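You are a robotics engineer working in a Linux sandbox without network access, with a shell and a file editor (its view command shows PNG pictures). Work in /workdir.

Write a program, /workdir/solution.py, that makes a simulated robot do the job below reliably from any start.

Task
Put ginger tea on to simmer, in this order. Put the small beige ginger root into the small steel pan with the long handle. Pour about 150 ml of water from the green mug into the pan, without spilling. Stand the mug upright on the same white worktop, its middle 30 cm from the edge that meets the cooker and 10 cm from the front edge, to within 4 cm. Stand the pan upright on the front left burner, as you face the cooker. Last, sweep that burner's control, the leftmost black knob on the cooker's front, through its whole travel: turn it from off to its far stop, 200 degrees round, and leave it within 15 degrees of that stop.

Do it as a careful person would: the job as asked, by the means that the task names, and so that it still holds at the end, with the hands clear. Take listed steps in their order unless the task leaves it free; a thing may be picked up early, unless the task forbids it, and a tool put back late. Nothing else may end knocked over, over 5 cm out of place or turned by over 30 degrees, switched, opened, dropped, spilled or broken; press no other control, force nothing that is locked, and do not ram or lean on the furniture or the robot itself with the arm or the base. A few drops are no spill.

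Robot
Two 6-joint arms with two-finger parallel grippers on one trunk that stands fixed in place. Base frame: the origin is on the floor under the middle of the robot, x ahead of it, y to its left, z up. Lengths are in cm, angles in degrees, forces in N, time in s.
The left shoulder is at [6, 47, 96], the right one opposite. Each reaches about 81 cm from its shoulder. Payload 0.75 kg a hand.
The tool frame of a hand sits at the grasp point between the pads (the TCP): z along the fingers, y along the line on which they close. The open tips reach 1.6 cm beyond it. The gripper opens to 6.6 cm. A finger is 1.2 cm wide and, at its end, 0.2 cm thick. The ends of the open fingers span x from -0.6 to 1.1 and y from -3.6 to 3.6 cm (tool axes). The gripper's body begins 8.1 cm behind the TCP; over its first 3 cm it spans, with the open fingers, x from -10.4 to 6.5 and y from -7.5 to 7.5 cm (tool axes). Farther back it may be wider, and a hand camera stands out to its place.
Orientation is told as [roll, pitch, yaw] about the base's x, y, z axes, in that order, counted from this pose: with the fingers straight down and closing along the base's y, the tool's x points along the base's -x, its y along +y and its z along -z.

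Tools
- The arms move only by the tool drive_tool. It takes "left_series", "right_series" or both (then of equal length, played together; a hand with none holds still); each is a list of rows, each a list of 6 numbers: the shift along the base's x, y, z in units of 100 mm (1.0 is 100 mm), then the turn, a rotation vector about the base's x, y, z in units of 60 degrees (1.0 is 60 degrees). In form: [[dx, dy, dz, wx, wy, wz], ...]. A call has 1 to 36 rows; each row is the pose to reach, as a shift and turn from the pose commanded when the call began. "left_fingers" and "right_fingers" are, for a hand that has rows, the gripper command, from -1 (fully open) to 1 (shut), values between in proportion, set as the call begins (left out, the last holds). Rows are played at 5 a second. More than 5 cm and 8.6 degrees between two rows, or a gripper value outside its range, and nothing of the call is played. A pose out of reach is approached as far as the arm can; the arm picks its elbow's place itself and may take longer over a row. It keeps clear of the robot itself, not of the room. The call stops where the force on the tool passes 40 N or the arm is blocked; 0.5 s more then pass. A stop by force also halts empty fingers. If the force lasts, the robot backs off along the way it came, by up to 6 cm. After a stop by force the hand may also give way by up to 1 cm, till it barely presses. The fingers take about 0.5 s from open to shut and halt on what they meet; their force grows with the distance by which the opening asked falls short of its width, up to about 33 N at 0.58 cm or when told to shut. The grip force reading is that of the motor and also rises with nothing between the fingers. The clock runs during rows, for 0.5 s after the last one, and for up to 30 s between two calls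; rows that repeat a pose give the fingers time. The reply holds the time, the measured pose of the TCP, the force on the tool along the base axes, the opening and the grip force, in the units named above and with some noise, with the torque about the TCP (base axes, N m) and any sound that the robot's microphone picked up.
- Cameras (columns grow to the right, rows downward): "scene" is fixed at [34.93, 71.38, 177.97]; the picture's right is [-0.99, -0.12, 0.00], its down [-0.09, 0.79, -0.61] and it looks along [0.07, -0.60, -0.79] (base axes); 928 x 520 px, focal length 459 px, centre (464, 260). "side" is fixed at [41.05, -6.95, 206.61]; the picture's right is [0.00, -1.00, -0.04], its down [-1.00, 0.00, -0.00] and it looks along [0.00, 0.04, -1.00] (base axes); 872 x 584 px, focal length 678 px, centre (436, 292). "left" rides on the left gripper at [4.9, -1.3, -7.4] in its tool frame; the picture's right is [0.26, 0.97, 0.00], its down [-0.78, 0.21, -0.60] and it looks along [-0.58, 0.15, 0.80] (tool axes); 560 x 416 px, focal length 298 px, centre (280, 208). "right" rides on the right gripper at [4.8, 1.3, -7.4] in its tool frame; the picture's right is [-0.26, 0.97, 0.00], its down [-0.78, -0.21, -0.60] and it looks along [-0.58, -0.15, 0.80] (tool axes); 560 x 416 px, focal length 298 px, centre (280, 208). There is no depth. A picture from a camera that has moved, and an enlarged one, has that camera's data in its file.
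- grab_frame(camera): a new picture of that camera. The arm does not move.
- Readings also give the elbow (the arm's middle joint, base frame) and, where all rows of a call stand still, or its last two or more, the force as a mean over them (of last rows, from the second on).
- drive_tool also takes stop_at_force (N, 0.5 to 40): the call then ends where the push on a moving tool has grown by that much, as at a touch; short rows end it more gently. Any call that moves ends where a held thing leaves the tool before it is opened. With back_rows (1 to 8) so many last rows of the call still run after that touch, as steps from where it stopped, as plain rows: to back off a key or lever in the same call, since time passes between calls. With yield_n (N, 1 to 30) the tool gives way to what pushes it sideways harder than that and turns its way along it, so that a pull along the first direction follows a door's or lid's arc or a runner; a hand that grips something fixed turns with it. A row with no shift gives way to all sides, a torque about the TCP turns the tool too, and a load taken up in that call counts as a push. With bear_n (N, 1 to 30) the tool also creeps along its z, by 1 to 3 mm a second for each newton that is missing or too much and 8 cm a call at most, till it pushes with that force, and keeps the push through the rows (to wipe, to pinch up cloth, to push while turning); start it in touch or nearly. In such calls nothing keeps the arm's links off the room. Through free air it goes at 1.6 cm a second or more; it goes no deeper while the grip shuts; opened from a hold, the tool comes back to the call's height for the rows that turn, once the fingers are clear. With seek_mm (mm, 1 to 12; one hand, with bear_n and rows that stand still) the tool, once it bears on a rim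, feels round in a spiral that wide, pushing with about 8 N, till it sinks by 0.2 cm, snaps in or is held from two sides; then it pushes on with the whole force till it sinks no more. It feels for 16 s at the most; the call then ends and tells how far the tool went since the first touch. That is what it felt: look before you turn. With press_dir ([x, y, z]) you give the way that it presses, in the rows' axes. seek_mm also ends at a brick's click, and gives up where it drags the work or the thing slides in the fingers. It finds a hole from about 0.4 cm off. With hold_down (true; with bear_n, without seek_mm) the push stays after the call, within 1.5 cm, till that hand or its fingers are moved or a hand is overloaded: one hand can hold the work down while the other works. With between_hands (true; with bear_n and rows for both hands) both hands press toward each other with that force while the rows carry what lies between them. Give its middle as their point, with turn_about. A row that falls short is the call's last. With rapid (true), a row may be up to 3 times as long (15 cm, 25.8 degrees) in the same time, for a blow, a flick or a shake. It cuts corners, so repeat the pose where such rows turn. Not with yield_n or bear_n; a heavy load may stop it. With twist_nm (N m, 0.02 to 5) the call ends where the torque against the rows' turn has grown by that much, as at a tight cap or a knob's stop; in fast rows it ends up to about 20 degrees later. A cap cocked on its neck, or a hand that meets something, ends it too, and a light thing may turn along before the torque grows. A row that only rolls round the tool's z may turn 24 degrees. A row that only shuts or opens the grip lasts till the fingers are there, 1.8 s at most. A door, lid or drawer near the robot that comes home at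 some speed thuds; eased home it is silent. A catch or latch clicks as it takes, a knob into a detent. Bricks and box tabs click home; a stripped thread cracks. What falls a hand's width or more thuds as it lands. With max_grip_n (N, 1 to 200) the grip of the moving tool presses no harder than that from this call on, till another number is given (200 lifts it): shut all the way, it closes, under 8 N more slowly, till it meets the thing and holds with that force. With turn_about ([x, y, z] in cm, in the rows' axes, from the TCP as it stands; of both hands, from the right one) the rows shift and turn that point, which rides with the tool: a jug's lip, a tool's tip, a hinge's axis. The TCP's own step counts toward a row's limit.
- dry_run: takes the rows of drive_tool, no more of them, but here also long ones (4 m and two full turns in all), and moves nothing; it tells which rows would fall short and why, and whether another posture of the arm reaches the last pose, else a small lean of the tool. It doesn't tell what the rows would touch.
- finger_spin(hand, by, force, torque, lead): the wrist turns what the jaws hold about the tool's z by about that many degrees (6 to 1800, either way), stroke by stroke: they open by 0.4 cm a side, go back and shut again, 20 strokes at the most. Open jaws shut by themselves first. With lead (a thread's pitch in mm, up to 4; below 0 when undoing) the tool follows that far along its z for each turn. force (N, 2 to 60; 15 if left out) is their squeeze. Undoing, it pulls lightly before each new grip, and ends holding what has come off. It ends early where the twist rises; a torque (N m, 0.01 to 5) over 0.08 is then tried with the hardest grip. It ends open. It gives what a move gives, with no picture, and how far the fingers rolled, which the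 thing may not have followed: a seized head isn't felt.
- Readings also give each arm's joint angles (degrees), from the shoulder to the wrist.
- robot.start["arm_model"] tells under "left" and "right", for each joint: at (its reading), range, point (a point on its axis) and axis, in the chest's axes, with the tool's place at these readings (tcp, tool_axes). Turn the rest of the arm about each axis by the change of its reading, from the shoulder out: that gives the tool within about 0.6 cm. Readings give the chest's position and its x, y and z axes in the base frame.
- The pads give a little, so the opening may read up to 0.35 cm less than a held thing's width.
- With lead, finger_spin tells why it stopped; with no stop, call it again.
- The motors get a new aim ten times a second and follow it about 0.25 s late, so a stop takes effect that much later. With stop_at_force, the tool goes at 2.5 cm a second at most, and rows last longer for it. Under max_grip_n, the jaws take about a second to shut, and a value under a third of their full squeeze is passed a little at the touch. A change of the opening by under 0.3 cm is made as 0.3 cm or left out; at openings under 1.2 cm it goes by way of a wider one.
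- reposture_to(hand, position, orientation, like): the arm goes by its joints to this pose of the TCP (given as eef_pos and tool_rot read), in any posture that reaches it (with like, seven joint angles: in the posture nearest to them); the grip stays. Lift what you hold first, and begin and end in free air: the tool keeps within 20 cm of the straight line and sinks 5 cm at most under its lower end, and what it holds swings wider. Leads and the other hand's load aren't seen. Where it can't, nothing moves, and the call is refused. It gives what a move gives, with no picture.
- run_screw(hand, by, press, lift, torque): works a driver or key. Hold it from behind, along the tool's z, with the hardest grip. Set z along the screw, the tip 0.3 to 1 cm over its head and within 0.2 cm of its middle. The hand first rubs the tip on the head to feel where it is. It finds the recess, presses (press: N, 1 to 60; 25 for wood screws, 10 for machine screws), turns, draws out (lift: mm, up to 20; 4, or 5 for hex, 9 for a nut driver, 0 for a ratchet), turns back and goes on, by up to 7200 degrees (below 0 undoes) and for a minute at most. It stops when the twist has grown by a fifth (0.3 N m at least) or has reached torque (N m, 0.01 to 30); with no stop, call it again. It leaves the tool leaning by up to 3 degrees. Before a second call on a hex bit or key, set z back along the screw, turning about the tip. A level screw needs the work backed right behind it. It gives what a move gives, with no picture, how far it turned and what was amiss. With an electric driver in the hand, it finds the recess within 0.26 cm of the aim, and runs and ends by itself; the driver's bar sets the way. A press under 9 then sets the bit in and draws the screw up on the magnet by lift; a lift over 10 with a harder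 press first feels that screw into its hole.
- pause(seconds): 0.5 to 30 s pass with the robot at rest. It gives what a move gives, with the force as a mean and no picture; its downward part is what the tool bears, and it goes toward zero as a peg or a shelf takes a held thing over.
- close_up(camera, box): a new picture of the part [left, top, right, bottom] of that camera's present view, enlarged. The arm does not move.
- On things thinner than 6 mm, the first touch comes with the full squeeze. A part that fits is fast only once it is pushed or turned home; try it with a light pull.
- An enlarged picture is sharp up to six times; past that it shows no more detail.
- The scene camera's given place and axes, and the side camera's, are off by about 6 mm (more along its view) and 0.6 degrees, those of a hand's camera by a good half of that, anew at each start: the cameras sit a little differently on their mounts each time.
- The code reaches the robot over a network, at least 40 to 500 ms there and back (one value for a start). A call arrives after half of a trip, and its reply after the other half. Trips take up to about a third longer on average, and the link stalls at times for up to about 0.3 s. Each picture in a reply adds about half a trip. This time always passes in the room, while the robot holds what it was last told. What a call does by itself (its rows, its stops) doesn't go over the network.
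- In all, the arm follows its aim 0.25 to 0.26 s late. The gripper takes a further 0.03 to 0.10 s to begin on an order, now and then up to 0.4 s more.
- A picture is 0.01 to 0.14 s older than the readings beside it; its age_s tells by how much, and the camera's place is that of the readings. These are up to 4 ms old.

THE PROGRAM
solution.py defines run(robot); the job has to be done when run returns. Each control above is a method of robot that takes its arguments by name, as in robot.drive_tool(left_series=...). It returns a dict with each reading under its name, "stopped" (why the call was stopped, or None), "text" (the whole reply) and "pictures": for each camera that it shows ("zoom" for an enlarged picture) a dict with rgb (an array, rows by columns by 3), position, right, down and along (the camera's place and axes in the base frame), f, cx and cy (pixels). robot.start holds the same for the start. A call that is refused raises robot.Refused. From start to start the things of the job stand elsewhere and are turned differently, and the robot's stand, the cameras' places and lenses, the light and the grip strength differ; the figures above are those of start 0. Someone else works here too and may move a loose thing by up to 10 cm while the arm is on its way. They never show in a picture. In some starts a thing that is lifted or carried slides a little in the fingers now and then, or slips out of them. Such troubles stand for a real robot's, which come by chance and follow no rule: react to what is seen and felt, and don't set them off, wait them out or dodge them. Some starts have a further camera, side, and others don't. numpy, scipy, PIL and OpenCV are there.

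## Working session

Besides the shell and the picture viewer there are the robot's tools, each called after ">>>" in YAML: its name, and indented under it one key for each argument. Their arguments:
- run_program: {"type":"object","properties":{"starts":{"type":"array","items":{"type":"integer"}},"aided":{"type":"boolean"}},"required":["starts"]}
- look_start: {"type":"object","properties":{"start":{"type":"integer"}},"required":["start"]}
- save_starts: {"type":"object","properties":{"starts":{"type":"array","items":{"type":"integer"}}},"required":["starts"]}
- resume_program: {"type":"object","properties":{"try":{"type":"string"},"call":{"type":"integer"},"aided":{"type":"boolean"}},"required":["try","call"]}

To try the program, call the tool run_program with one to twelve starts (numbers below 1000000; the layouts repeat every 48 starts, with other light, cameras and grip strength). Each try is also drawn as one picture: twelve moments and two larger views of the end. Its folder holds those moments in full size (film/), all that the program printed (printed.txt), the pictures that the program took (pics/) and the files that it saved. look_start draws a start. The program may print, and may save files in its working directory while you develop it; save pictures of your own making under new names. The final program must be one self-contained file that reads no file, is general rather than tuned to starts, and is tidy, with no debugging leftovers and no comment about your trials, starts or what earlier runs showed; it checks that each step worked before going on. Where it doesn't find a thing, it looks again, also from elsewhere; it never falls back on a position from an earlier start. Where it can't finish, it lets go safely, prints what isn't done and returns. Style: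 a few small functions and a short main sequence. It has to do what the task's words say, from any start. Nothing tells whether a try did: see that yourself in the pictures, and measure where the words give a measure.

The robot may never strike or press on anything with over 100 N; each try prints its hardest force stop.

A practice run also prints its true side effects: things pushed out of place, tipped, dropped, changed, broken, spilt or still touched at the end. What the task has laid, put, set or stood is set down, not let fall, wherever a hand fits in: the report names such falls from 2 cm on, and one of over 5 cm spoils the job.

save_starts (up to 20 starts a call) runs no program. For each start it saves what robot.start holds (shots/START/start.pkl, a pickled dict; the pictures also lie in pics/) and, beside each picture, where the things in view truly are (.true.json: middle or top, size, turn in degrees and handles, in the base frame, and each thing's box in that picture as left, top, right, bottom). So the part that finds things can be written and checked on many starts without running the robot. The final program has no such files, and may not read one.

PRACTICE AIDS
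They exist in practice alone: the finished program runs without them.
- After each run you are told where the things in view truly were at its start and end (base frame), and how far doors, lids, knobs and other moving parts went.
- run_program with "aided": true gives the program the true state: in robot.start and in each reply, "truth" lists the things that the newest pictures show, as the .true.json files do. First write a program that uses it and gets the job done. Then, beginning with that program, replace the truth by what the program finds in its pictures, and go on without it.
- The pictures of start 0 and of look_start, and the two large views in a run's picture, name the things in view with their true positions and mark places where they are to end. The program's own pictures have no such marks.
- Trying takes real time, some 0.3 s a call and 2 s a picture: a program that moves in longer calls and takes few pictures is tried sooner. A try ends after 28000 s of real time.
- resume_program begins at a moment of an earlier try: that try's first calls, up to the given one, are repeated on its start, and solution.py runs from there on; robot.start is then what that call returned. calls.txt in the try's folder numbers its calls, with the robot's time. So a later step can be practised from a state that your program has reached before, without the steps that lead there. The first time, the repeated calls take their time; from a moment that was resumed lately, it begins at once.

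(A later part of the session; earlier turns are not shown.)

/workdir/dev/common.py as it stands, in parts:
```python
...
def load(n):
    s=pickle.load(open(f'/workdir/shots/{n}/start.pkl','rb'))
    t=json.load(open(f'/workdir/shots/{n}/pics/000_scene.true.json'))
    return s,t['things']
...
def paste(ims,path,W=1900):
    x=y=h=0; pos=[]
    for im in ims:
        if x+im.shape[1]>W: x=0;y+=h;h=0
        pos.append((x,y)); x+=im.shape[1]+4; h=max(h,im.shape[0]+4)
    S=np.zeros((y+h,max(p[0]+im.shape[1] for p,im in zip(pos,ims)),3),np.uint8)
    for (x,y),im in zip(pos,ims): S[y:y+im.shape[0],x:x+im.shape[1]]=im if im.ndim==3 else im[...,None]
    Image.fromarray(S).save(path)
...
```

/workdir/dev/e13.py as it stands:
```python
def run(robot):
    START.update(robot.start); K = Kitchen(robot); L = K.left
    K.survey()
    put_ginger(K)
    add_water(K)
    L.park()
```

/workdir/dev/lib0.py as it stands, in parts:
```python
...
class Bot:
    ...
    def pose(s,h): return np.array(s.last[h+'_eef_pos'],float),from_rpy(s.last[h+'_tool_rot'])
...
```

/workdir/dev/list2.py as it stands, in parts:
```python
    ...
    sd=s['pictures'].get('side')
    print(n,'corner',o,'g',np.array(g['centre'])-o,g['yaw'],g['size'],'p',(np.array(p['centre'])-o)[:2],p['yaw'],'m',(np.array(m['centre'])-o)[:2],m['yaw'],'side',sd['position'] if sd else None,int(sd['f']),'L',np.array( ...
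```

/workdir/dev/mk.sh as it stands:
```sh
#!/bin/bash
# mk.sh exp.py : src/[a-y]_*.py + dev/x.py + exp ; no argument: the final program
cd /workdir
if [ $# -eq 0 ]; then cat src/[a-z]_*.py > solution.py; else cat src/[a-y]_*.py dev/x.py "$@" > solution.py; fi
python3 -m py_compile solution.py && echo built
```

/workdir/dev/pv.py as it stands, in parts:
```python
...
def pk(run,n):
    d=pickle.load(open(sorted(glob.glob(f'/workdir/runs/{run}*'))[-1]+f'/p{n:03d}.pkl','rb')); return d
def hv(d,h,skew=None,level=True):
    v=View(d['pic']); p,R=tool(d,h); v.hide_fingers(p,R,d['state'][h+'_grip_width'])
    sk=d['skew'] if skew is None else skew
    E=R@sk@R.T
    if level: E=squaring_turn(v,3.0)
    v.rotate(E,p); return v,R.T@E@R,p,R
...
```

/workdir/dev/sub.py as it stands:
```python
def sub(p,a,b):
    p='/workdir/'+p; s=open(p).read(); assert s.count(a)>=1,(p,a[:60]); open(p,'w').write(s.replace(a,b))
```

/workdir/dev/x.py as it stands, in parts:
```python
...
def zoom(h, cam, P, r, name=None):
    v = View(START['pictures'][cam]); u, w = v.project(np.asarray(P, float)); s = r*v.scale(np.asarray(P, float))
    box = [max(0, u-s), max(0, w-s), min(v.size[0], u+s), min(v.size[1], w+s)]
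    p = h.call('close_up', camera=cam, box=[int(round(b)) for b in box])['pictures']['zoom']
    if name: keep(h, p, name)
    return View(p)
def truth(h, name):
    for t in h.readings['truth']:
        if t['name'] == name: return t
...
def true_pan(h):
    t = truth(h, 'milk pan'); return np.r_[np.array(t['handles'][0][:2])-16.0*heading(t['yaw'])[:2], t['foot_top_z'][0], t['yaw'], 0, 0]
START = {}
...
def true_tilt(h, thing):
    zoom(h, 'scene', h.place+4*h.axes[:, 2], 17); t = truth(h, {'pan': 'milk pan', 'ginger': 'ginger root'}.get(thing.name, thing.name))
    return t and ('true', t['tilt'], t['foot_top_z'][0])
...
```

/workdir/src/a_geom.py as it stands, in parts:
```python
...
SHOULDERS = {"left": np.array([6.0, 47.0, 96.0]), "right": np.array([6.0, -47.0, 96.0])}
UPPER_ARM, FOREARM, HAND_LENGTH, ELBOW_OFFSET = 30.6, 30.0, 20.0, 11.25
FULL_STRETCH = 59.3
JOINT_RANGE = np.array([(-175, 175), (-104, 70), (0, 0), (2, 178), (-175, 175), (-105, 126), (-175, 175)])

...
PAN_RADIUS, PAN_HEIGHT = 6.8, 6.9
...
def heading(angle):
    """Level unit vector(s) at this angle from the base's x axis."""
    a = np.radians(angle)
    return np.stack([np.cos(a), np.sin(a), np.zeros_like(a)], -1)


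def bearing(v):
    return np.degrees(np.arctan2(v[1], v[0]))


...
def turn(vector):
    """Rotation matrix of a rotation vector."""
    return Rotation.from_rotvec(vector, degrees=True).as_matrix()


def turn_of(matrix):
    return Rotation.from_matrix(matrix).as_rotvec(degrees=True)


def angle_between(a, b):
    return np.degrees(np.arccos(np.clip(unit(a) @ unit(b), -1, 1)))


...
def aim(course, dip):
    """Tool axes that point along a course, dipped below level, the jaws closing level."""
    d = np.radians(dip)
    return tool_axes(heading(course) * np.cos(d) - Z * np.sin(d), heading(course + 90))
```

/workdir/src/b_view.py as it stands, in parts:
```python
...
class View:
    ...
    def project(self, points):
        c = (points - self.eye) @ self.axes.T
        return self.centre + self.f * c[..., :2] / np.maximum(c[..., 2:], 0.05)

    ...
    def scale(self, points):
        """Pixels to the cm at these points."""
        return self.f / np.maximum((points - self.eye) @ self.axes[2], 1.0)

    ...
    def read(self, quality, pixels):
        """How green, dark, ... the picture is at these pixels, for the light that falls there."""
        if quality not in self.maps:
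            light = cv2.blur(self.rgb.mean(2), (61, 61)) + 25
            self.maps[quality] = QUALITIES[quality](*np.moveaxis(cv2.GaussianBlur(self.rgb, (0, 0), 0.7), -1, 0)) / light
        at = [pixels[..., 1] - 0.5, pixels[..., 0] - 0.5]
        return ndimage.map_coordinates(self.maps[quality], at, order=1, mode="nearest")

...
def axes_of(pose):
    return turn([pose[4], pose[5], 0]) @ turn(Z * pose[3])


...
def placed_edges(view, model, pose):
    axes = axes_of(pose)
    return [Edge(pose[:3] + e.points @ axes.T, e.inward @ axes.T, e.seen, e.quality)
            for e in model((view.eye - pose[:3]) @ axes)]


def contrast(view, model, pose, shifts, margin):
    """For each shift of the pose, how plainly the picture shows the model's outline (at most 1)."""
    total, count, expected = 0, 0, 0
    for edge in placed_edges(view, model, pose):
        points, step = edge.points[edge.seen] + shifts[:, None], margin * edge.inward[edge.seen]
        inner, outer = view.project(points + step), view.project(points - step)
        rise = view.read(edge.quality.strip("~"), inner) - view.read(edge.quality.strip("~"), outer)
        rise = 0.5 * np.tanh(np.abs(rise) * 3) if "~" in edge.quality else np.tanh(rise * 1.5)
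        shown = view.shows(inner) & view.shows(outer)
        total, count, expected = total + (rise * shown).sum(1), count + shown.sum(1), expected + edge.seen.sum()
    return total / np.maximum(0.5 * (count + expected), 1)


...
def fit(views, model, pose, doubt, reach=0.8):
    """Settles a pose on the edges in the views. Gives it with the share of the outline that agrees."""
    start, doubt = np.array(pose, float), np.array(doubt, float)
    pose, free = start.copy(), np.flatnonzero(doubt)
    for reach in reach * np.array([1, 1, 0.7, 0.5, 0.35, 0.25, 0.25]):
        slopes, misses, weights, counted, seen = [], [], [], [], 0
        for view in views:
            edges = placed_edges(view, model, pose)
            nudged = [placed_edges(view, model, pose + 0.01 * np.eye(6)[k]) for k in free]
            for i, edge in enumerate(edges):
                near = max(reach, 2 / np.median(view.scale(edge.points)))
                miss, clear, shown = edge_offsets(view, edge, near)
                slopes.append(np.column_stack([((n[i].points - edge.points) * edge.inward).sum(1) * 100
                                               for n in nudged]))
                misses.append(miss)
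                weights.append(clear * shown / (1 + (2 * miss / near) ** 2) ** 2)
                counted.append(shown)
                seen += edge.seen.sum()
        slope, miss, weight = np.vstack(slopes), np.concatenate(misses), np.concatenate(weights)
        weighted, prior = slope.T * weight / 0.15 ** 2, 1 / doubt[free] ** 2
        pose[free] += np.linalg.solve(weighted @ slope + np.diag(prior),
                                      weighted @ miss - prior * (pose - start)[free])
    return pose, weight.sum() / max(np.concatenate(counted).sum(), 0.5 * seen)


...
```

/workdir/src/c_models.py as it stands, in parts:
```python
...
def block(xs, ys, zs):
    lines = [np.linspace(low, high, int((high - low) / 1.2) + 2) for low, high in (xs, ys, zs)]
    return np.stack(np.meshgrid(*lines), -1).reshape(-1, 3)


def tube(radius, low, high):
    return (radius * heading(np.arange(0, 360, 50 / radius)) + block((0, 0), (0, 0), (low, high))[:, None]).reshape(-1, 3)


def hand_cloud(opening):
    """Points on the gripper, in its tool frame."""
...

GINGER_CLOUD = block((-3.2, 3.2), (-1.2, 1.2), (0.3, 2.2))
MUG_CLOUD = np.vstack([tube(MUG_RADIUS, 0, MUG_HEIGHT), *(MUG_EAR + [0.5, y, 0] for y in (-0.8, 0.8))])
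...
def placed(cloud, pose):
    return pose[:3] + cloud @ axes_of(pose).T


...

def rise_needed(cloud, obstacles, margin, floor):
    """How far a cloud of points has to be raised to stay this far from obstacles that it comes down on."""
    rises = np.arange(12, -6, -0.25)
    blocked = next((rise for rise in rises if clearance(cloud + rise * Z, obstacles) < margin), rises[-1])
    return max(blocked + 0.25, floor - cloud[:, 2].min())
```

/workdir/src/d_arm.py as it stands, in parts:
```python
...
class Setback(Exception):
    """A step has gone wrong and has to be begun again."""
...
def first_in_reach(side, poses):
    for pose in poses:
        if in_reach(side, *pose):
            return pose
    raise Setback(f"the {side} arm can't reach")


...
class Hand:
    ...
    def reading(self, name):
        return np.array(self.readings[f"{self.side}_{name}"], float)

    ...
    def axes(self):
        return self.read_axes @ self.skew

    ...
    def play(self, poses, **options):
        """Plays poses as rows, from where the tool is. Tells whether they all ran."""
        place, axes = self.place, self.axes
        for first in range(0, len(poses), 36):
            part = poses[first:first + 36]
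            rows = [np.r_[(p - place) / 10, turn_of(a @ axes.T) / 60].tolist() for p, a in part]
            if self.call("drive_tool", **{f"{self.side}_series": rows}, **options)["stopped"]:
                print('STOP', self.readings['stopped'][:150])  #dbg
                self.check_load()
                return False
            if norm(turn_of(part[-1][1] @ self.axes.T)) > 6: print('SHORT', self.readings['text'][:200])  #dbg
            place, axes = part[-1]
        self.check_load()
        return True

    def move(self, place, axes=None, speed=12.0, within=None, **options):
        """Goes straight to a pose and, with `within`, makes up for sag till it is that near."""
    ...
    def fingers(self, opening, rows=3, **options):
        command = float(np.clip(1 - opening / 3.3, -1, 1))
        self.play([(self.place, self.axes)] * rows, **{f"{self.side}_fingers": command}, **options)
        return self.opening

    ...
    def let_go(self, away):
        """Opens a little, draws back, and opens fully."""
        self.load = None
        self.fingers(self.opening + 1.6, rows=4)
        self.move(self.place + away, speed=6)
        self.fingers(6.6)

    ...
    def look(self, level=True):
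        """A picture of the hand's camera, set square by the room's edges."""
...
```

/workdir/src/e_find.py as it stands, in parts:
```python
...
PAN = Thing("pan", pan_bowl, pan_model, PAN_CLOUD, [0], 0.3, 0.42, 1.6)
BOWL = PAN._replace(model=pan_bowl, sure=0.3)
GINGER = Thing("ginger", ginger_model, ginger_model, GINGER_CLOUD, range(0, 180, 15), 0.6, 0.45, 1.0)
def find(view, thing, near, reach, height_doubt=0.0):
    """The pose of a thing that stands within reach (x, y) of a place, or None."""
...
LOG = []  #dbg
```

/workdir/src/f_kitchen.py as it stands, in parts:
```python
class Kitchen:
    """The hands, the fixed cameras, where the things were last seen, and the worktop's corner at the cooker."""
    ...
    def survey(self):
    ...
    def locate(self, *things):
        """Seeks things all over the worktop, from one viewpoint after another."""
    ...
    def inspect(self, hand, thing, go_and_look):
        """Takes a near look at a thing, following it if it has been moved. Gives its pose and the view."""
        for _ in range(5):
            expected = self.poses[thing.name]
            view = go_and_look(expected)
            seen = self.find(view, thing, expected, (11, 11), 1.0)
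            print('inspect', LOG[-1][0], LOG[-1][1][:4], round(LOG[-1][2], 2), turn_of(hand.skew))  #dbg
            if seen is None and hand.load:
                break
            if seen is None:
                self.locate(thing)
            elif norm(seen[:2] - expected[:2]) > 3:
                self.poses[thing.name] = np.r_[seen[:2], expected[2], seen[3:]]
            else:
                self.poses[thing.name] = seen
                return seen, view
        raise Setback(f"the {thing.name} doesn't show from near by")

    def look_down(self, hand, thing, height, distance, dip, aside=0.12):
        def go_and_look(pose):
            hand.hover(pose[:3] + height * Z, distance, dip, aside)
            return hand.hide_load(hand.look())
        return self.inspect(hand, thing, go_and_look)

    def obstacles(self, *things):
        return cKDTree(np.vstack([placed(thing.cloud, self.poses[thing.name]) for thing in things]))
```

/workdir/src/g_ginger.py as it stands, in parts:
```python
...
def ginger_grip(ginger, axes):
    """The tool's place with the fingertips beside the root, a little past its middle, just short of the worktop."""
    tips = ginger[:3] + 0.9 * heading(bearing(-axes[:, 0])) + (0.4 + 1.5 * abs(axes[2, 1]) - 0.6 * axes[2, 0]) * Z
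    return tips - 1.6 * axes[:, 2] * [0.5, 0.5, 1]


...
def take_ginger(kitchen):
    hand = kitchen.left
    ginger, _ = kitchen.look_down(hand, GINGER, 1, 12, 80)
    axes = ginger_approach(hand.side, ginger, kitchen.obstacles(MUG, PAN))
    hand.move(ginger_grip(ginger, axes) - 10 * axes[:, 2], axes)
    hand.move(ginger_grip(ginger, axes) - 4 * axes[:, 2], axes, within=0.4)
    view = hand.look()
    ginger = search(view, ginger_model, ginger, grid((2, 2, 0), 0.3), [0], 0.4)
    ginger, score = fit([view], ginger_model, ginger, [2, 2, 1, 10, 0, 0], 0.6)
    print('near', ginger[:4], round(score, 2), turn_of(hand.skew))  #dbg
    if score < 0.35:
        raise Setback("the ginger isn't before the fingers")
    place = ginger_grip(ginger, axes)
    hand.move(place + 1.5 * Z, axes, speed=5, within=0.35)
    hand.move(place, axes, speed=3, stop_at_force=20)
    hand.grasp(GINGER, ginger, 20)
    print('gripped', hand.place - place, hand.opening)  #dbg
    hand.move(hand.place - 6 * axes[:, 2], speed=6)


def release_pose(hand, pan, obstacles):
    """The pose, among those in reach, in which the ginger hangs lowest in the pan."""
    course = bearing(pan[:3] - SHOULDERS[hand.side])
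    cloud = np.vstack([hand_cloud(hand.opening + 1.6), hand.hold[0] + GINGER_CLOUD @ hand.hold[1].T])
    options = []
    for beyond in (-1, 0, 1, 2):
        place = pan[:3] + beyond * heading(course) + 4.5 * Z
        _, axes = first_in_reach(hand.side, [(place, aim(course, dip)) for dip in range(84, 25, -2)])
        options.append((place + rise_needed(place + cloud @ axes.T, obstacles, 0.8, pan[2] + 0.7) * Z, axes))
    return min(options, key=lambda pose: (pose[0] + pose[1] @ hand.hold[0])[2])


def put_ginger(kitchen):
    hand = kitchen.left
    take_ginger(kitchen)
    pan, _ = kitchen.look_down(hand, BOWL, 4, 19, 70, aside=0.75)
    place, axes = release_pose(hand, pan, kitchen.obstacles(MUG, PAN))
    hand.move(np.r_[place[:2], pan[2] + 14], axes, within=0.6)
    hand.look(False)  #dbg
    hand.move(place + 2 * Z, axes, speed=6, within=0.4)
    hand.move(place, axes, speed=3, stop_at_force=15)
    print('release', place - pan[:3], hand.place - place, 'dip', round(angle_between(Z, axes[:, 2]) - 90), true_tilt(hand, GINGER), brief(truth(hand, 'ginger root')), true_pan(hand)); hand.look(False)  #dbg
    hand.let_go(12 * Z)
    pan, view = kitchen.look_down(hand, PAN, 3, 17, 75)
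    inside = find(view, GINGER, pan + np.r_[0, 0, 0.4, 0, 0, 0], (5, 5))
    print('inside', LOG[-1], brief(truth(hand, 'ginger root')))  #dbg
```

View /workdir/dev/a.png

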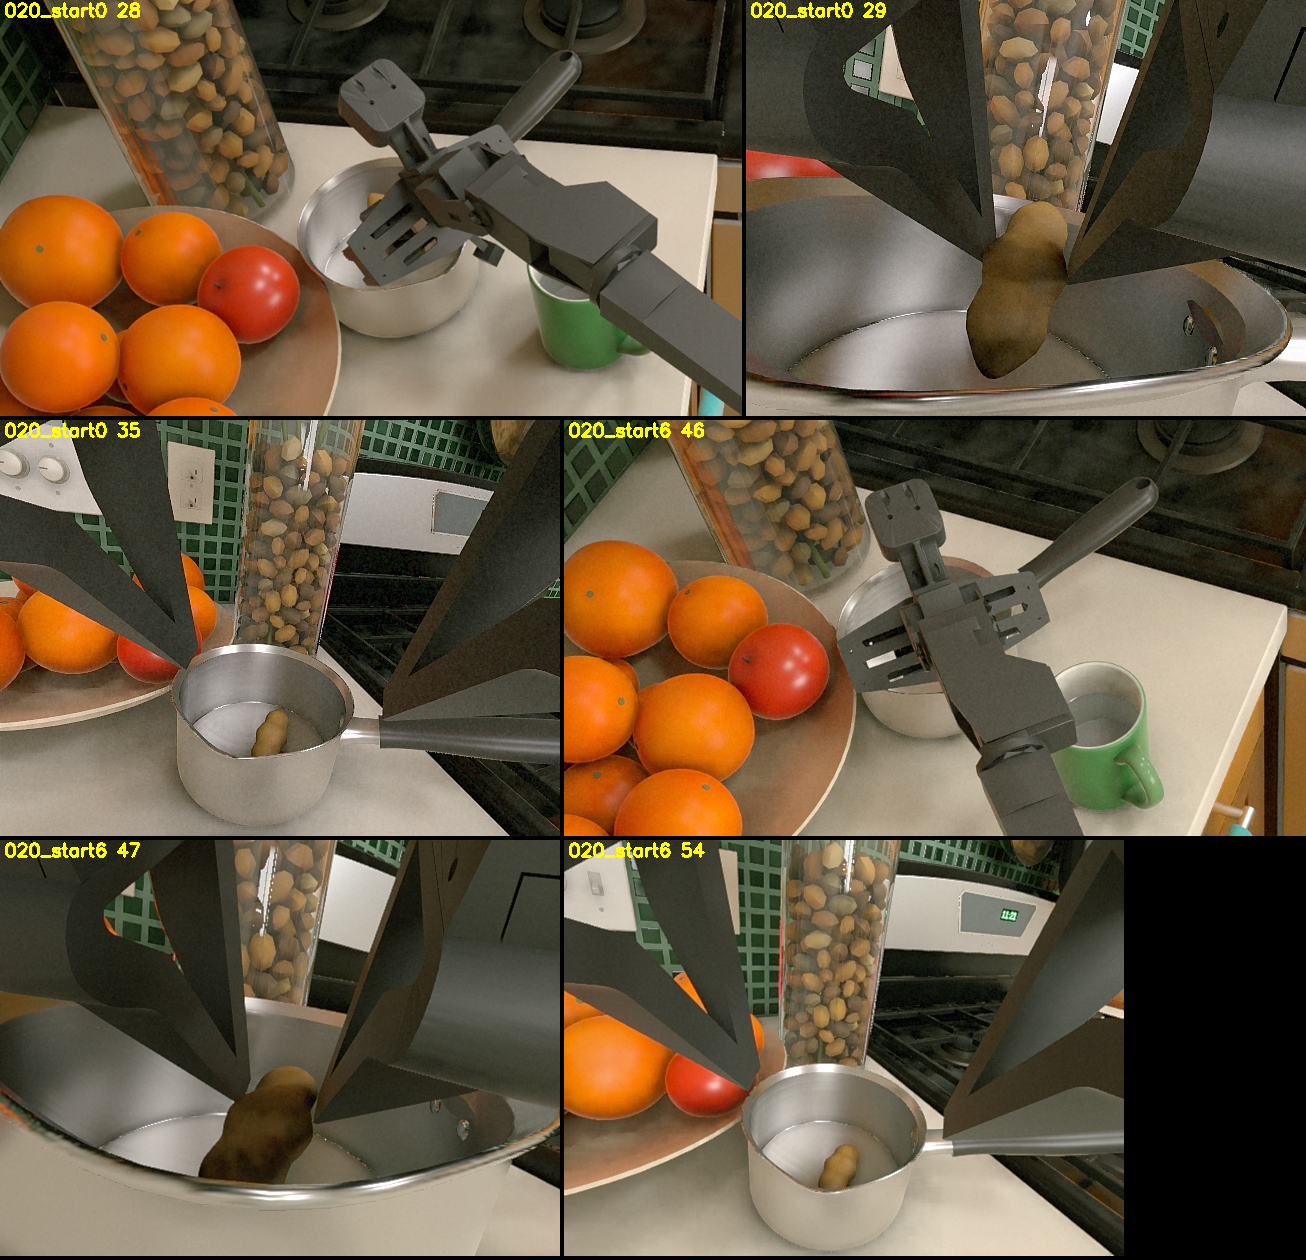

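```bash
cd /workdir
python3 - <<'E'
import sys; sys.path.insert(0,'/workdir/dev')
from sub import sub
sub('src/b_view.py','''            edges = placed_edges(view, model, pose)
            nudged = [placed_edges(view, model, pose + 0.01 * np.eye(6)[k]) for k in free]
            for i, edge in enumerate(edges):
''','''            for edge in placed_edges(view, model, pose):
''')
sub('src/b_view.py','''                slopes.append(np.column_stack([((n[i].points - edge.points) * edge.inward).sum(1) * 100
                                               for n in nudged]))
''','''                slopes.append(np.c_[edge.inward, np.cross(edge.points - pose[:3], edge.inward) @ spins.T][:, free])
''')
sub('src/b_view.py','''        slopes, misses, weights, counted, seen = [], [], [], [], 0
''','''        slopes, misses, weights, counted, seen = [], [], [], [], 0
        spins = np.radians([turn_of(axes_of(pose + 0.01 * step) @ axes_of(pose).T) * 100 for step in np.eye(6)[3:]])
''')
sub('src/g_ginger.py','kitchen.look_down(hand, PAN, 3, 17, 75)','kitchen.look_down(hand, BOWL, 3, 19, 75)')
E
cat > dev/e14.py <<'E'
def run(robot):
    START.update(robot.start); K = Kitchen(robot); L = K.left
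    K.survey(); L.fingers(4.1)
    for dip, beyond in ((42, -1.5), (42, 0), (42, 1), (55, -1), (55, 0.5), (55, 2), (68, 1)):
        pan, _ = K.look_down(L, BOWL, 3, 15, dip + 6)
        course = bearing(pan[:3] - SHOULDERS['left']); axes = aim(course, dip); place = pan[:3] + beyond * heading(course)
        L.move(place + 13 * Z, axes); L.move(place + 8 * Z, axes, speed=5, within=0.25)
        zoom(L, 'scene', pan[:3] + 5 * Z, 15); t0 = truth(L, 'milk pan')
        L.move(place + 1.8 * Z, axes, speed=1.5, stop_at_force=5)
        zoom(L, 'scene', pan[:3] + 5 * Z, 15); t1 = truth(L, 'milk pan'); L.look(False)
        cloud = hand_cloud(4.1); ob = K.obstacles(PAN)
        print('PROBE', dip, beyond, turn(-Z * course) @ (L.place - pan[:3]), L.reading('wrist_force'), 'pan moved', np.array(t1['centre']) - t0['centre'], t1['tilt'], 'model', rise_needed(place + cloud @ axes.T, ob, 0.45, pan[2] + 0.5))
        L.move(L.place + 9 * Z)
E
dev/mk.sh dev/e14.py; cd dev; python3 - <<'E'
from pv import *
for run,n,pan in [('020_start0',35,[65.91,7.79,91.7]),('020_start0',42,[66.3,7.91,91.8]),('020_start6',54,[56.5,-1.39,91.77]),('020_start0',22,[65.75,7.71,91.98]),('020_start6',40,[56.26,-1.38,91.52]),('018',30,[55.9,18.1,92.7]),('017',30,[56.46,17.5,92.2])]:
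    d=pk(run,n); v,sk,p,R=hv(d,'left',level=True); pan=np.r_[pan,235,0,0]
    rim=v.project(placed(tube(6.3,PAN_HEIGHT,PAN_HEIGHT),pan)).astype(np.int32); m=np.zeros_like(v.hidden); cv2.fillConvexPoly(m,cv2.convexHull(rim),1)
    r,g,b=np.moveaxis(cv2.GaussianBlur(v.rgb,(0,0),1),-1,0); sat=((r-b)/(r+10))[(m>0)&(v.hidden==0)]; med=np.median(sat); k=v.scale(pan[:3])**2
    find(v,GINGER,pan+np.r_[0,0,.4,0,0,0],(5,5)); print(run,n,LOG[-1][1][:3]-pan[:3],round(LOG[-1][2],2),'med',round(med,2),[round((sat>med+x).sum()/k,1) for x in (.15,.2,.25,.3,.35)])
E
```

```text
built
020_start0 35 [ 0.02 -1.32  0.4 ] 0.45 med 0.14 [np.float64(21.9), np.float64(14.7), np.float64(9.1), np.float64(8.1), np.float64(7.4)]
020_start0 42 [ 0.19 -1.33  0.4 ] 0.46 med 0.15 [np.float64(18.8), np.float64(12.6), np.float64(7.7), np.float64(6.9), np.float64(6.4)]
020_start6 54 [-1.21  0.09  0.4 ] 0.34 med 0.19 [np.float64(19.2), np.float64(8.5), np.float64(6.9), np.float64(6.3), np.float64(5.9)]
020_start0 22 [-1.59  4.1   0.4 ] 0.18 med 0.1 [np.float64(4.2), np.float64(2.5), np.float64(1.5), np.float64(0.9), np.float64(0.4)]
020_start6 40 [-2.76  1.2   0.4 ] 0.16 med 0.14 [np.float64(6.5), np.float64(2.7), np.float64(1.6), np.float64(0.6), np.float64(0.0)]
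018 30 [-1.9  -2.68  0.4 ] 0.15 med 0.31 [np.float64(3.7), np.float64(0.2), np.float64(0.1), np.float64(0.0), np.float64(0.0)]
017 30 [-1.78  1.45  0.4 ] 0.23 med 0.21 [np.float64(23.0), np.float64(5.2), np.float64(0.4), np.float64(0.0), np.float64(0.0)]
```

>>> run_program:
  starts: [3]
  aided: true

```text
start 3: the program ran to its end; ended at 112 s after 106 calls; force stops 0; side effects: none; picture: runs/021_start3/film.png
truly, at the start (base frame, cm): ginger root middle [39.0, 11.7, 92.4], turned -78.0 degrees; milk pan middle [56.9, 16.9, 96.3], turned -125.0 degrees; mug middle [43.4, 27.9, 96.1], turned 150.0 degrees; left worktop top [49.0, 38.0, 91.4], turned -90.0 degrees; front left ring top [51.5, -11.5, 94.6], turned -90.0 degrees; front left knob middle [31.8, -7.9, 85.3], turned to 0.0 degrees (shut 0.0, open 200.0); back right knob middle [31.8, -45.0, 85.3], turned to 0.0 degrees (shut 0.0, open 200.0); front right knob middle [31.8, -56.1, 85.3], turned to 0.0 degrees (shut 0.0, open 200.0); burner cap middle [51.5, -52.5, 92.7], turned -90.0 degrees; right hob grate middle [63.2, -49.6, 92.7], turned -90.0 degrees; back left knob middle [31.8, -19.0, 85.3], turned to 0.0 degrees (shut 0.0, open 200.0); pink gerbera middle [76.2, 13.6, 115.6], turned -90.0 degrees
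truly, at the end (base frame, cm): ginger root middle [39.0, 11.7, 92.4], turned -78.0 degrees; milk pan middle [57.0, 16.9, 96.3], turned -124.0 degrees; mug middle [43.4, 27.9, 96.1], turned 150.0 degrees; left worktop top [49.0, 38.0, 91.4], turned -90.0 degrees; front left ring top [51.5, -11.5, 94.6], turned -90.0 degrees; front left knob middle [31.8, -7.9, 85.3], turned to 0.0 degrees (shut 0.0, open 200.0); apple middle [70.5, 30.2, 97.5], turned -104.0 degrees; orange middle [77.4, 27.7, 97.7], turned -91.0 degrees; orange middle [73.3, 37.4, 98.3], turned -51.0 degrees; tall glass vase middle [79.5, 14.8, 110.6], turned -90.0 degrees; orange middle [69.9, 44.8, 98.0], turned -54.0 degrees; mandarin middle [78.6, 35.6, 94.4], turned -99.0 degrees; orange middle [79.9, 39.9, 101.9], turned -66.0 degrees; fruit dish middle [78.5, 38.5, 94.4], turned -90.0 degrees; orange middle [85.5, 29.1, 99.0], turned -95.0 degrees; mandarin middle [84.3, 35.3, 94.9], turned -75.0 degrees
truly, parts that move: front left knob turns from 0 (shut) to 200 (open) degrees: 0 at the start, 0 to 0 on the way, 0 at the end; back right knob turns from 0 (shut) to 200 (open) degrees: 0 at the start, 0 to 0 on the way, 0 at the end; front right knob turns from 0 (shut) to 200 (open) degrees: 0 at the start, 0 to 0 on the way, 0 at the end; back left knob turns from 0 (shut) to 200 (open) degrees: 0 at the start, 0 to 0 on the way, 0 at the end; utensil drawer slides from 0 (shut) to 400 (open) mm: 0 at the start, 0 to 0 on the way, 0 at the end
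0.52), ('mug', array([ 45.64,  27.38,  91.4 , 150.03]), 0.54), ('pan', array([ 62.34,  23.35,  91.4 , 234.73]), 0.6)]
inspect pan [ 61.7   23.24  91.79 234.73] 0.58 [-0.85 -0.83 -1.  ]
STOP stopped in row 12 (left hand): the force on the tool changed by as much as was asked; the commanded pose now lies on the row's line, as far along as t
PROBE 42 -1.5 [-1.33 -0.05  5.8 ] [ 2.6 -0.1 -1. ] pan moved [0. 0. 0.] 0 model 7.0
inspect pan [ 61.81  23.26  91.42 234.73] 0.46 [-0.44 -0.   -1.26]
STOP stopped in row 10 (left hand): the force on the tool changed by as much as was asked; the commanded pose now lies on the row's line, as far along as t
PROBE 42 0 [0.07 0.2  5.94] [-3.3  2.  -2.8] pan moved [0. 0. 0.] 0 model 6.5
inspect pan [ 61.9   23.17  91.42 234.73] 0.52 [ 0.03 -0.02 -0.59]
STOP stopped in row 11 (left hand): the force on the tool changed by as much as was asked; the commanded pose now lies on the row's line, as far along as t
PROBE 42 1 [0.92 0.01 5.49] [-8.4  3.  -3.2] pan moved [0.1 0.  0. ] 0 model 7.0
inspect pan [ 61.72  23.45  91.87 234.73] 0.45 [-1.43 -0.95 -2.  ]
STOP stopped in row 4 (left hand): the force on the tool changed by as much as was asked; the commanded pose now lies on the row's line, as far along as th
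PROBE 55 -1 [-1.   -0.    7.54] [-13.4   5.8  -6.7] pan moved [0. 0. 0.] 0 model 6.0
inspect pan [ 61.68  23.04  91.72 234.73] 0.51 [-0.23 -0.49  0.7 ]
STOP stopped in row 16 (left hand): the force on the tool changed by as much as was asked; the commanded pose now lies on the row's line, as far along as t
PROBE 55 0.5 [ 0.36 -0.04  4.22] [-14.6   5.   -3.8] pan moved [0. 0. 0.] 0 model 4.75
inspect pan [ 61.74  23.85  92.13 234.73] 0.42 [-2.79 -1.57 -3.02]
STOP stopped in row 3 (left hand): the force on the tool changed by as much as was asked; the commanded pose now lies on the row's line, as far along as th
PROBE 55 2 [1.96 0.06 8.14] [-18.9   7.3  -6. ] pan moved [0. 0. 0.] 0 model 5.5
inspect pan [ 72.4   21.54  92.28 234.73] 0.26 [ 0.08  0.95 -0.32]
locate [('pan', array([62.15, 23.44, 91.4 ,  0.  ]), 0.54)]
inspect pan [62.34 22.89 91.88  0.  ] 0.26 [-1.11 -2.46 -3.28]
locate [('pan', array([62.2 , 23.44, 91.4 ,  0.  ]), 0.54)]
inspect pan [61.34 22.98 91.02  0.  ] 0.35 [0.45 2.54 2.4 ]
STOP stopped in row 3 (left hand): the force on the tool changed by as much as was asked; the commanded pose now lies on the row's line, as far along as th
PROBE 68 1 [0.99 0.08 7.7 ] [-14.6   6.5  -7.4] pan moved [0. 0. 0.] 0 model 3.25
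```

```bash
cd /workdir/dev; python3 - <<'E'
from pv import *
ims=[]
fs=sorted(glob.glob('/workdir/runs/021*/p*.pkl')); L=[]
for f in fs:
    d=pickle.load(open(f,'rb'))
    if d['cam']=='left': L.append((f[-7:-4],d))
print([(n,np.round(d['state']['left_eef_pos'][2])) for n,d in L])
for n,d in [L[i] for i in (1,3,5,9,10,12)]:
    v,sk,p,R=hv(d,'left',level=False); a=(255*(v.rgb/255.)**.7).astype(np.uint8); 
    if p[2]>103: a[v.hidden>0]//=2
    a=a[::-1,::-1].copy(); cv2.putText(a,f'{n}',(4,16),0,.6,(255,255,0),2); ims.append(a)
paste(ims,'/workdir/dev/a.png',1750)
E
```

```text
[('010', np.float64(104.0)), ('017', np.float64(98.0)), ('022', np.float64(105.0)), ('029', np.float64(97.0)), ('034', np.float64(105.0)), ('041', np.float64(97.0)), ('046', np.float64(107.0)), ('055', np.float64(99.0)), ('059', np.float64(107.0)), ('066', np.float64(96.0)), ('071', np.float64(107.0)), ('078', np.float64(100.0)), ('082', np.float64(108.0)), ('089', np.float64(108.0)), ('097', np.float64(108.0)), ('105', np.float64(99.0))]
```

View /workdir/dev/a.png

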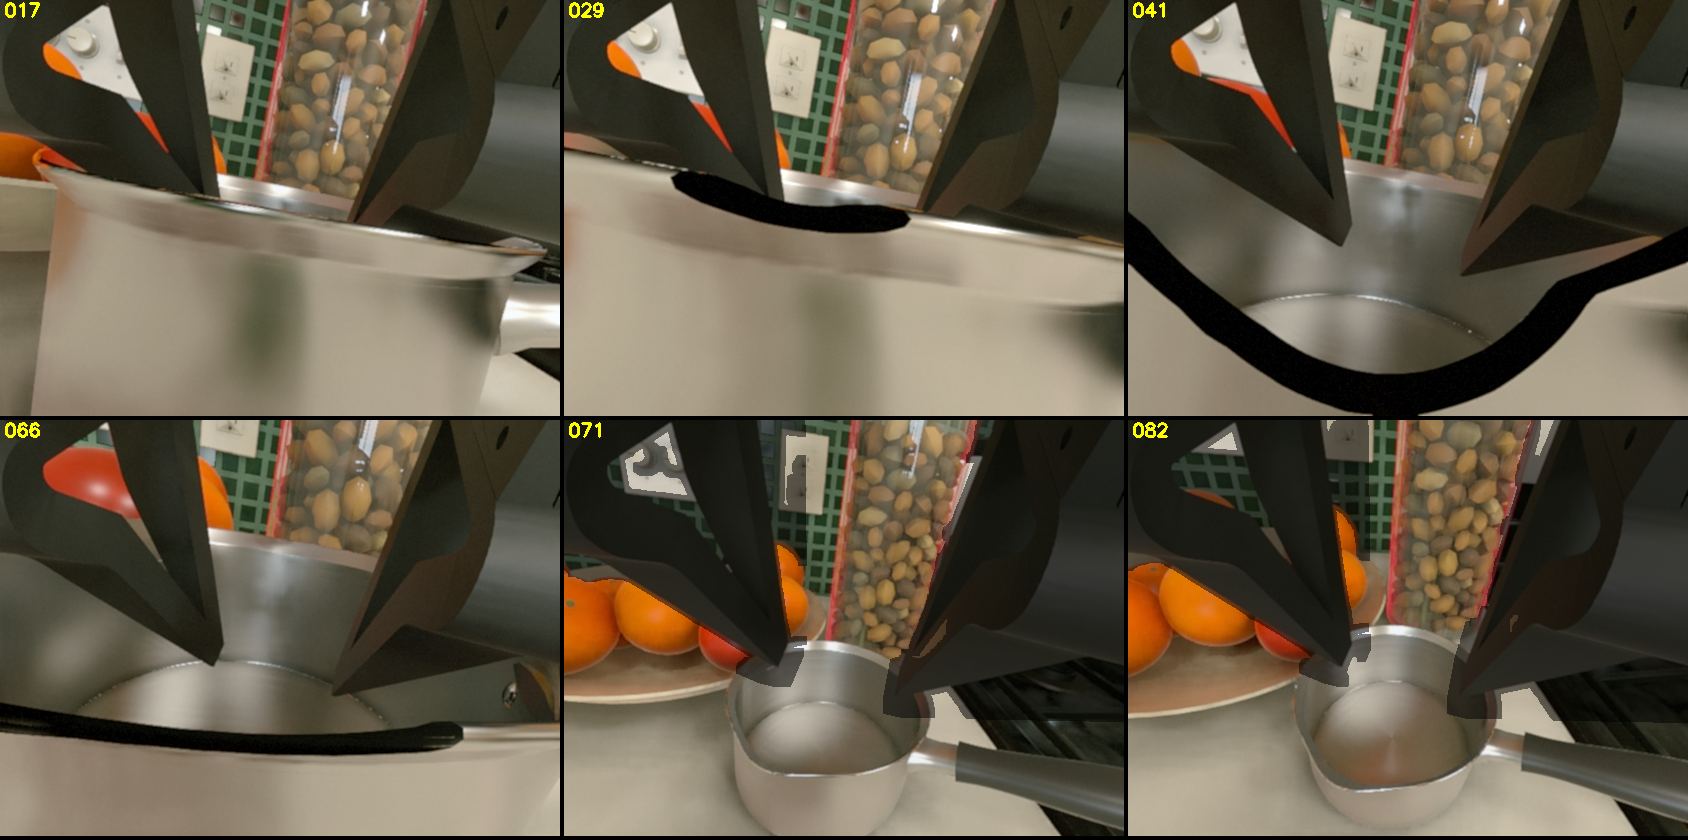

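```bash
cd /workdir
python3 - <<'E'
import sys; sys.path.insert(0,'/workdir/dev')
from sub import sub
s=open('/workdir/src/g_ginger.py').read()
s=s[:s.index('def release_pose')]+'''def release_pose(hand, pan):
    """The tool's lowest pose over the pan's middle: the hand's camera stays above the rim, the root above the floor."""
    course = bearing(pan[:3] - SHOULDERS[hand.side])
    root = hand.hold[0] + GINGER_CLOUD @ hand.hold[1].T

    def lowest(dip):
        axes = aim(course, dip)
        return pan[:3] + max(PAN_HEIGHT + 0.6 - CAMERA_PLACE @ axes[2], 0.3 - (root @ axes[2]).min()) * Z, axes
    return first_in_reach(hand.side, map(lowest, range(68, 30, -1)))


def ginger_shows(view, pan):
    """Whether a patch much yellower than the steel shows in the pan's opening."""
    opening = np.zeros_like(view.hidden)
    cv2.fillConvexPoly(opening, view.project(placed(tube(6.3, PAN_HEIGHT, PAN_HEIGHT), pan)).astype(np.int32), 1)
    red, _, blue = cv2.GaussianBlur(view.rgb, (0, 0), 1)[(opening > 0) & (view.hidden == 0)].T
    yellow = (red - blue) / (red + 10)
    print('ginger area', (yellow > np.median(yellow) + 0.28).sum() / view.scale(pan[:3]) ** 2)  #dbg
    return (yellow > np.median(yellow) + 0.28).sum() > 3 * view.scale(pan[:3]) ** 2


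def put_ginger(kitchen):
    hand = kitchen.left
    take_ginger(kitchen)
    pan, _ = kitchen.look_down(hand, BOWL, 4, 19, 70, aside=0.75)
    place, axes = release_pose(hand, pan)
    hand.move(np.r_[place[:2], pan[2] + 14], axes, within=0.6)
    hand.move(place + 2.5 * Z, axes, speed=6, within=0.4)
    hand.move(place, axes, speed=3)
    print('release', place - pan[:3], hand.place - place, 'dip', round(angle_between(Z, axes[:, 2]) - 90), true_tilt(hand, GINGER), truth(hand, 'ginger root')['centre'], true_pan(hand)[:2]); hand.look(False)  #dbg
    hand.let_go(12 * Z)
    pan, view = kitchen.look_down(hand, BOWL, 3, 21, 70)
    if not ginger_shows(view, pan):
        raise Setback("the ginger doesn't show in the pan")
'''
s=s.replace("0.9 * heading(bearing(-axes[:, 0]))","1.4 * heading(bearing(-axes[:, 0]))").replace("hand.move(place, axes, speed=3, stop_at_force=20)","hand.move(place, axes, speed=3)")
open('/workdir/src/g_ginger.py','w').write(s)
s=open('/workdir/src/c_models.py').read()
s=s[:s.index('\n\ndef rise_needed')]
s=s.replace("GINGER_CLOUD = block((-3.2, 3.2), (-1.2, 1.2), (0.3, 2.2))","GINGER_CLOUD = np.vstack([block((-3.3, 3.3), (-0.7, 0.7), (0.7, 1.6)), block((-2, 2), (-1.4, 1.4), (0, 2.2))])")
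s=s.replace('''    return (radius * heading(np.arange(0, 360, 50 / radius)) + block((0, 0), (0, 0), (low, high))[:, None]).reshape(-1, 3)''','''    return np.vstack([radius * heading(np.arange(0, 360, 50 / radius)) + z * Z for z in np.arange(high, low - 0.1, -0.95)])''')
open('/workdir/src/c_models.py','w').write(s)
sub('src/a_geom.py','''FULL_STRETCH = 59.3
''','''FULL_STRETCH = 59.6
CAMERA_PLACE = np.array([4.9, 0, -7.4])
''')
sub('src/f_kitchen.py','''                self.locate(thing)
''','''                self.locate(PAN if thing is BOWL else thing)
''')
sub('src/d_arm.py',"print('STOP', self.readings['stopped'][:150])","print('STOP', self.readings['stopped'][:75])")
E
dev/mk.sh dev/e13.py
```

```text
built
```

>>> run_program:
  starts: [0,6]
  aided: true

```text
start 0: the program ran to its end; ended at 156 s after 93 calls; force stops 2, the hardest at 40 N; side effects: ginger root was let fall 2 cm into its place; picture: runs/022_start0/film.png
truly, at the start (base frame, cm): ginger root middle [43.6, 0.8, 92.4], turned -80.0 degrees; milk pan middle [61.9, 1.9, 96.3], turned -125.0 degrees; mug middle [48.4, 12.9, 96.1], turned 150.0 degrees; left worktop top [54.0, 23.0, 91.4], turned -90.0 degrees; front left ring top [56.5, -26.5, 94.6], turned -90.0 degrees; front left knob middle [36.8, -22.9, 85.3], turned to 0.0 degrees (shut 0.0, open 200.0); back right knob middle [36.8, -60.0, 85.3], turned to 0.0 degrees (shut 0.0, open 200.0); back left knob middle [36.8, -34.0, 85.3], turned to 0.0 degrees (shut 0.0, open 200.0); front right knob middle [36.8, -71.1, 85.3], turned to 0.0 degrees (shut 0.0, open 200.0); burner cap middle [56.5, -67.5, 92.7], turned -90.0 degrees; burner cap middle [56.5, -26.5, 92.7], turned -90.0 degrees
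truly, at the end (base frame, cm): ginger root middle [65.1, 6.7, 92.9], turned -35.0 degrees; milk pan middle [61.8, 1.5, 96.3], turned -121.0 degrees; mug middle [50.5, 22.4, 96.1], turned 155.0 degrees; left worktop top [54.0, 23.0, 91.4], turned -90.0 degrees; front left ring top [56.5, -26.5, 94.6], turned -90.0 degrees; front left knob middle [36.8, -22.9, 85.3], turned to 0.0 degrees (shut 0.0, open 200.0); back right knob middle [36.8, -60.0, 85.3], turned to 0.0 degrees (shut 0.0, open 200.0); back left knob middle [36.8, -34.0, 85.3], turned to 0.0 degrees (shut 0.0, open 200.0); front right knob middle [36.8, -71.1, 85.3], turned to 0.0 degrees (shut 0.0, open 200.0); burner cap middle [56.5, -67.5, 92.7], turned -90.0 degrees; burner cap middle [56.5, -26.5, 92.7], turned -90.0 degrees
truly, parts that move: front left knob turns from 0 (shut) to 200 (open) degrees: 0 at the start, 0 to 0 on the way, 0 at the end; back right knob turns from 0 (shut) to 200 (open) degrees: 0 at the start, 0 to 0 on the way, 0 at the end; back left knob turns from 0 (shut) to 200 (open) degrees: 0 at the start, 0 to 0 on the way, 0 at the end; front right knob turns from 0 (shut) to 200 (open) degrees: 0 at the start, 0 to 0 on the way, 0 at the end; utensil drawer slides from 0 (shut) to 400 (open) mm: 0 at the start, 0 to 0 on the way, 0 at the end
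locate [('ginger', array([ 43.77,   1.96,  91.4 , 100.92]), 0.68), ('mug', array([ 50.1 ,  12.82,  91.4 , 148.68]), 0.4), ('pan', array([ 66.56,   8.74,  91.4 , 235.05]), 0.58)]
inspect ginger [ 43.     0.78  91.92 102.2 ] 0.63 [-2.66  0.61  0.14]
near [ 43.18   0.92  92.07 101.51] 0.61 [-1.81  1.63  0.31]
gripped [ 0.03 -0.23 -0.2 ] 2.49
inspect pan [ 65.75   7.77  91.98 235.05] 0.52 [-2.43 -0.05  0.88]
release [0.   0.   6.19] [ 0.03 -0.22 -0.5 ] dip 42 ('true', 33, 92.9) [65.3, 7.4, 95.7] [66.48  7.81]
inspect pan [ 65.33   7.77  91.79 235.05] 0.58 [-2.03  1.38  1.57]
ginger area 9.21000571287023
inspect mug [ 49.55  11.71  91.53 149.21] 0.56 [-2.33  0.87 -0.31]
water [ 49.52  11.73  91.65 149.18] 0.45 depth 3.63 0.47 ml 203
near [ 50.2   12.78  91.5  149.22] 0.58
near [ 50.14  12.53  91.58 149.23] 0.63
held 0.79 tilt 1.6 slid [-0.08 -0.19  0.43] [ 1.38 -0.91  1.27] skew [-2.33  0.87 -0.31] ('true', 0, 94.8)
held 0.84 tilt 29.3 slid [0.05 0.04 0.05] [-0.27  0.11  0.38] skew [-2.09  1.17  0.94] ('true', 30, 107.2)
inspect pan [ 65.76   8.    92.44 235.05] 0.52 [-2.09  1.17  0.94]
STOP stopped in row 3 (left hand): the force on the tool passed its limit at 40 
held 0.83 tilt 36.9 slid [0.02 0.   0.03] [-0.04 -0.01 -0.33] skew [-1.91  1.53  1.23] ('true', 37, 98.2)
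edge [ 0.   -3.35  7.18]
held 0.81 tilt 67.2 slid [ 0.02  0.   -0.08] [ 0.   -0.01  0.1 ] skew [-2.22  1.85  0.63] ('true', 68, 99.6)
aimed 67.6 edge [-0.18 -5.34  8.63]
held 0.82 tilt 73.0 slid [0.01 0.01 0.05] [-0.06  0.06  0.24] skew [-2.32  2.04  0.35] ('true', 73, 99.3)
aimed 72.6 edge [-0.43 -5.6   8.21]
held 0.61 tilt 4.4 slid [-0.04 -0.22  0.18] [ 1.17 -0.26 -4.4 ] skew [-2.32  2.04  0.35] ('true', 2, 104.1)
STOP stopped in row 3 (left hand): the force on the tool passed its limit at 40 
STOP stopped in row 9 (left hand): the force on the tool changed by as much as w
set down [-0.25  0.2   1.45] [-3.3 -0.4 -3.8]
STOP stopped in row 3 (left hand): the force on the tool changed by as much as w
set down [-0.26  0.13  1.05] [-4.6  0.3 -5.1]
STOP stopped in row 3 (left hand): the force on the tool changed by as much as w
set down [-0.15  0.18  0.87] [-2.1  2.8 -3.7]
inspect mug [ 51.75  21.75  91.54 159.02] 0.52 [-3.88  1.36 -3.92]
water [ 51.73  21.75  91.63 159.07] 0.47 depth 7.8 0.32 ml 42
poured 160.67282927703314

start 6: the program crashed; ended at 51 s after 34 calls; force stops 0; side effects: ginger root was let fall 3 cm into its place; picture: runs/022_start6/film.png
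truly, at the start (base frame, cm): ginger root middle [34.6, -10.2, 92.4], turned 92.0 degrees; milk pan middle [51.9, -8.2, 96.3], turned -125.0 degrees; mug middle [38.4, 2.9, 96.1], turned 150.0 degrees; left worktop top [44.0, 13.0, 91.4], turned -90.0 degrees; front left ring top [46.5, -36.5, 94.6], turned -90.0 degrees; front left knob middle [26.8, -32.9, 85.3], turned to 0.0 degrees (shut 0.0, open 200.0); burner cap middle [46.5, -36.5, 92.7], turned -90.0 degrees; pink gerbera middle [71.2, -11.4, 115.6], turned -90.0 degrees; back left knob middle [26.8, -44.0, 85.3], turned to 0.0 degrees (shut 0.0, open 200.0)
truly, at the end (base frame, cm): ginger root middle [33.6, -8.6, 92.4], turned 86.0 degrees; milk pan middle [51.9, -8.2, 96.3], turned -125.0 degrees; mug middle [38.4, 2.9, 96.1], turned 150.0 degrees; left worktop top [44.0, 13.0, 91.4], turned -90.0 degrees; front left ring top [46.5, -36.5, 94.6], turned -90.0 degrees; front left knob middle [26.8, -32.9, 85.3], turned to 0.0 degrees (shut 0.0, open 200.0); burner cap middle [46.5, -36.5, 92.7], turned -90.0 degrees; back left knob middle [26.8, -44.0, 85.3], turned to 0.0 degrees (shut 0.0, open 200.0); wide hand towel middle [30.3, 7.4, 69.5], its own corners [[29.3, 17.5, 60.1], [29.4, -1.4, 59.5], [30.4, -1.9, 58.4], [30.9, 16.8, 58.3]], 8% lying open; utensil drawer middle [52.4, 13.4, 77.4], slid to 0.0 (shut 0.0, open 40.0); apple middle [65.5, 5.2, 97.5], turned -105.0 degrees; left hob grate middle [58.1, -39.4, 92.7], turned -90.0 degrees; back right knob middle [26.8, -70.0, 85.3], turned to 0.0 degrees (shut 0.0, open 200.0); orange middle [72.4, 2.7, 97.7], turned -91.0 degrees; orange middle [68.3, 12.4, 98.3], turned -51.0 degrees; tall glass vase middle [74.5, -10.2, 110.6],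 turned -90.0 degrees
truly, parts that move: front left knob turns from 0 (shut) to 200 (open) degrees: 0 at the start, 0 to 0 on the way, 0 at the end; back left knob turns from 0 (shut) to 200 (open) degrees: 0 at the start, 0 to 0 on the way, 0 at the end; back right knob turns from 0 (shut) to 200 (open) degrees: 0 at the start, 0 to 0 on the way, 0 at the end; utensil drawer slides from 0 (shut) to 400 (open) mm: 0 at the start, 0 to 0 on the way, 0 at the end
locate [('ginger', array([67.  , 21.34, 91.4 , 15.52]), 0.51), ('mug', array([ 40.19,   2.64,  91.4 , 148.88]), 0.38), ('pan', array([ 56.71,  -1.5 ,  91.4 , 235.  ]), 0.65)]
inspect ginger [ 75.92  29.16  91.28 101.84] 0.48 [-4.8  -1.02  1.03]
inspect ginger [ 74.14  23.59  91.99 104.81] 0.37 [-3.42 -1.77  4.04]
locate [('ginger', array([34.68, -9.61, 91.4 , 93.27]), 0.49)]
inspect ginger [34.7  -9.65 91.15 90.89] 0.67 [-4.51 -1.39  1.33]
near [34.8  -9.54 91.29 91.05] 0.65 [-4.1   1.02  2.62]
gripped [-0.89 -0.31 -0.6 ] 4.25
Traceback (most recent call last):
  File "solution.py", line 1111, in run
    put_ginger(K)
    ~~~~~~~~~~^^^
  File "solution.py", line 852, in put_ginger
    take_ginger(kitchen)
    ~~~~~~~~~~~^^^^^^^^^
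  File "solution.py", line 826, in take_ginger
    hand.move(hand.place - 6 * axes[:, 2], speed=6)
    ~~~~~~~~~^^^^^^^^^^^^^^^^^^^^^^^^^^^^^^^^^^^^^^
  File "solution.py", line 576, in move
    if not self.play(poses + poses[-1:], **options):
           ~~~~~~~~~^^^^^^^^^^^^^^^^^^^^^^^^^^^^^^^
  File "solution.py", line 567, in play
    self.check_load()
    ~~~~~~~~~~~~~~~^^
  File "solution.py", line 625, in check_load
    raise Setback(f"the {name} isn't between the fingers")
<run_path>.Setback: the ginger isn't between the fingers
```

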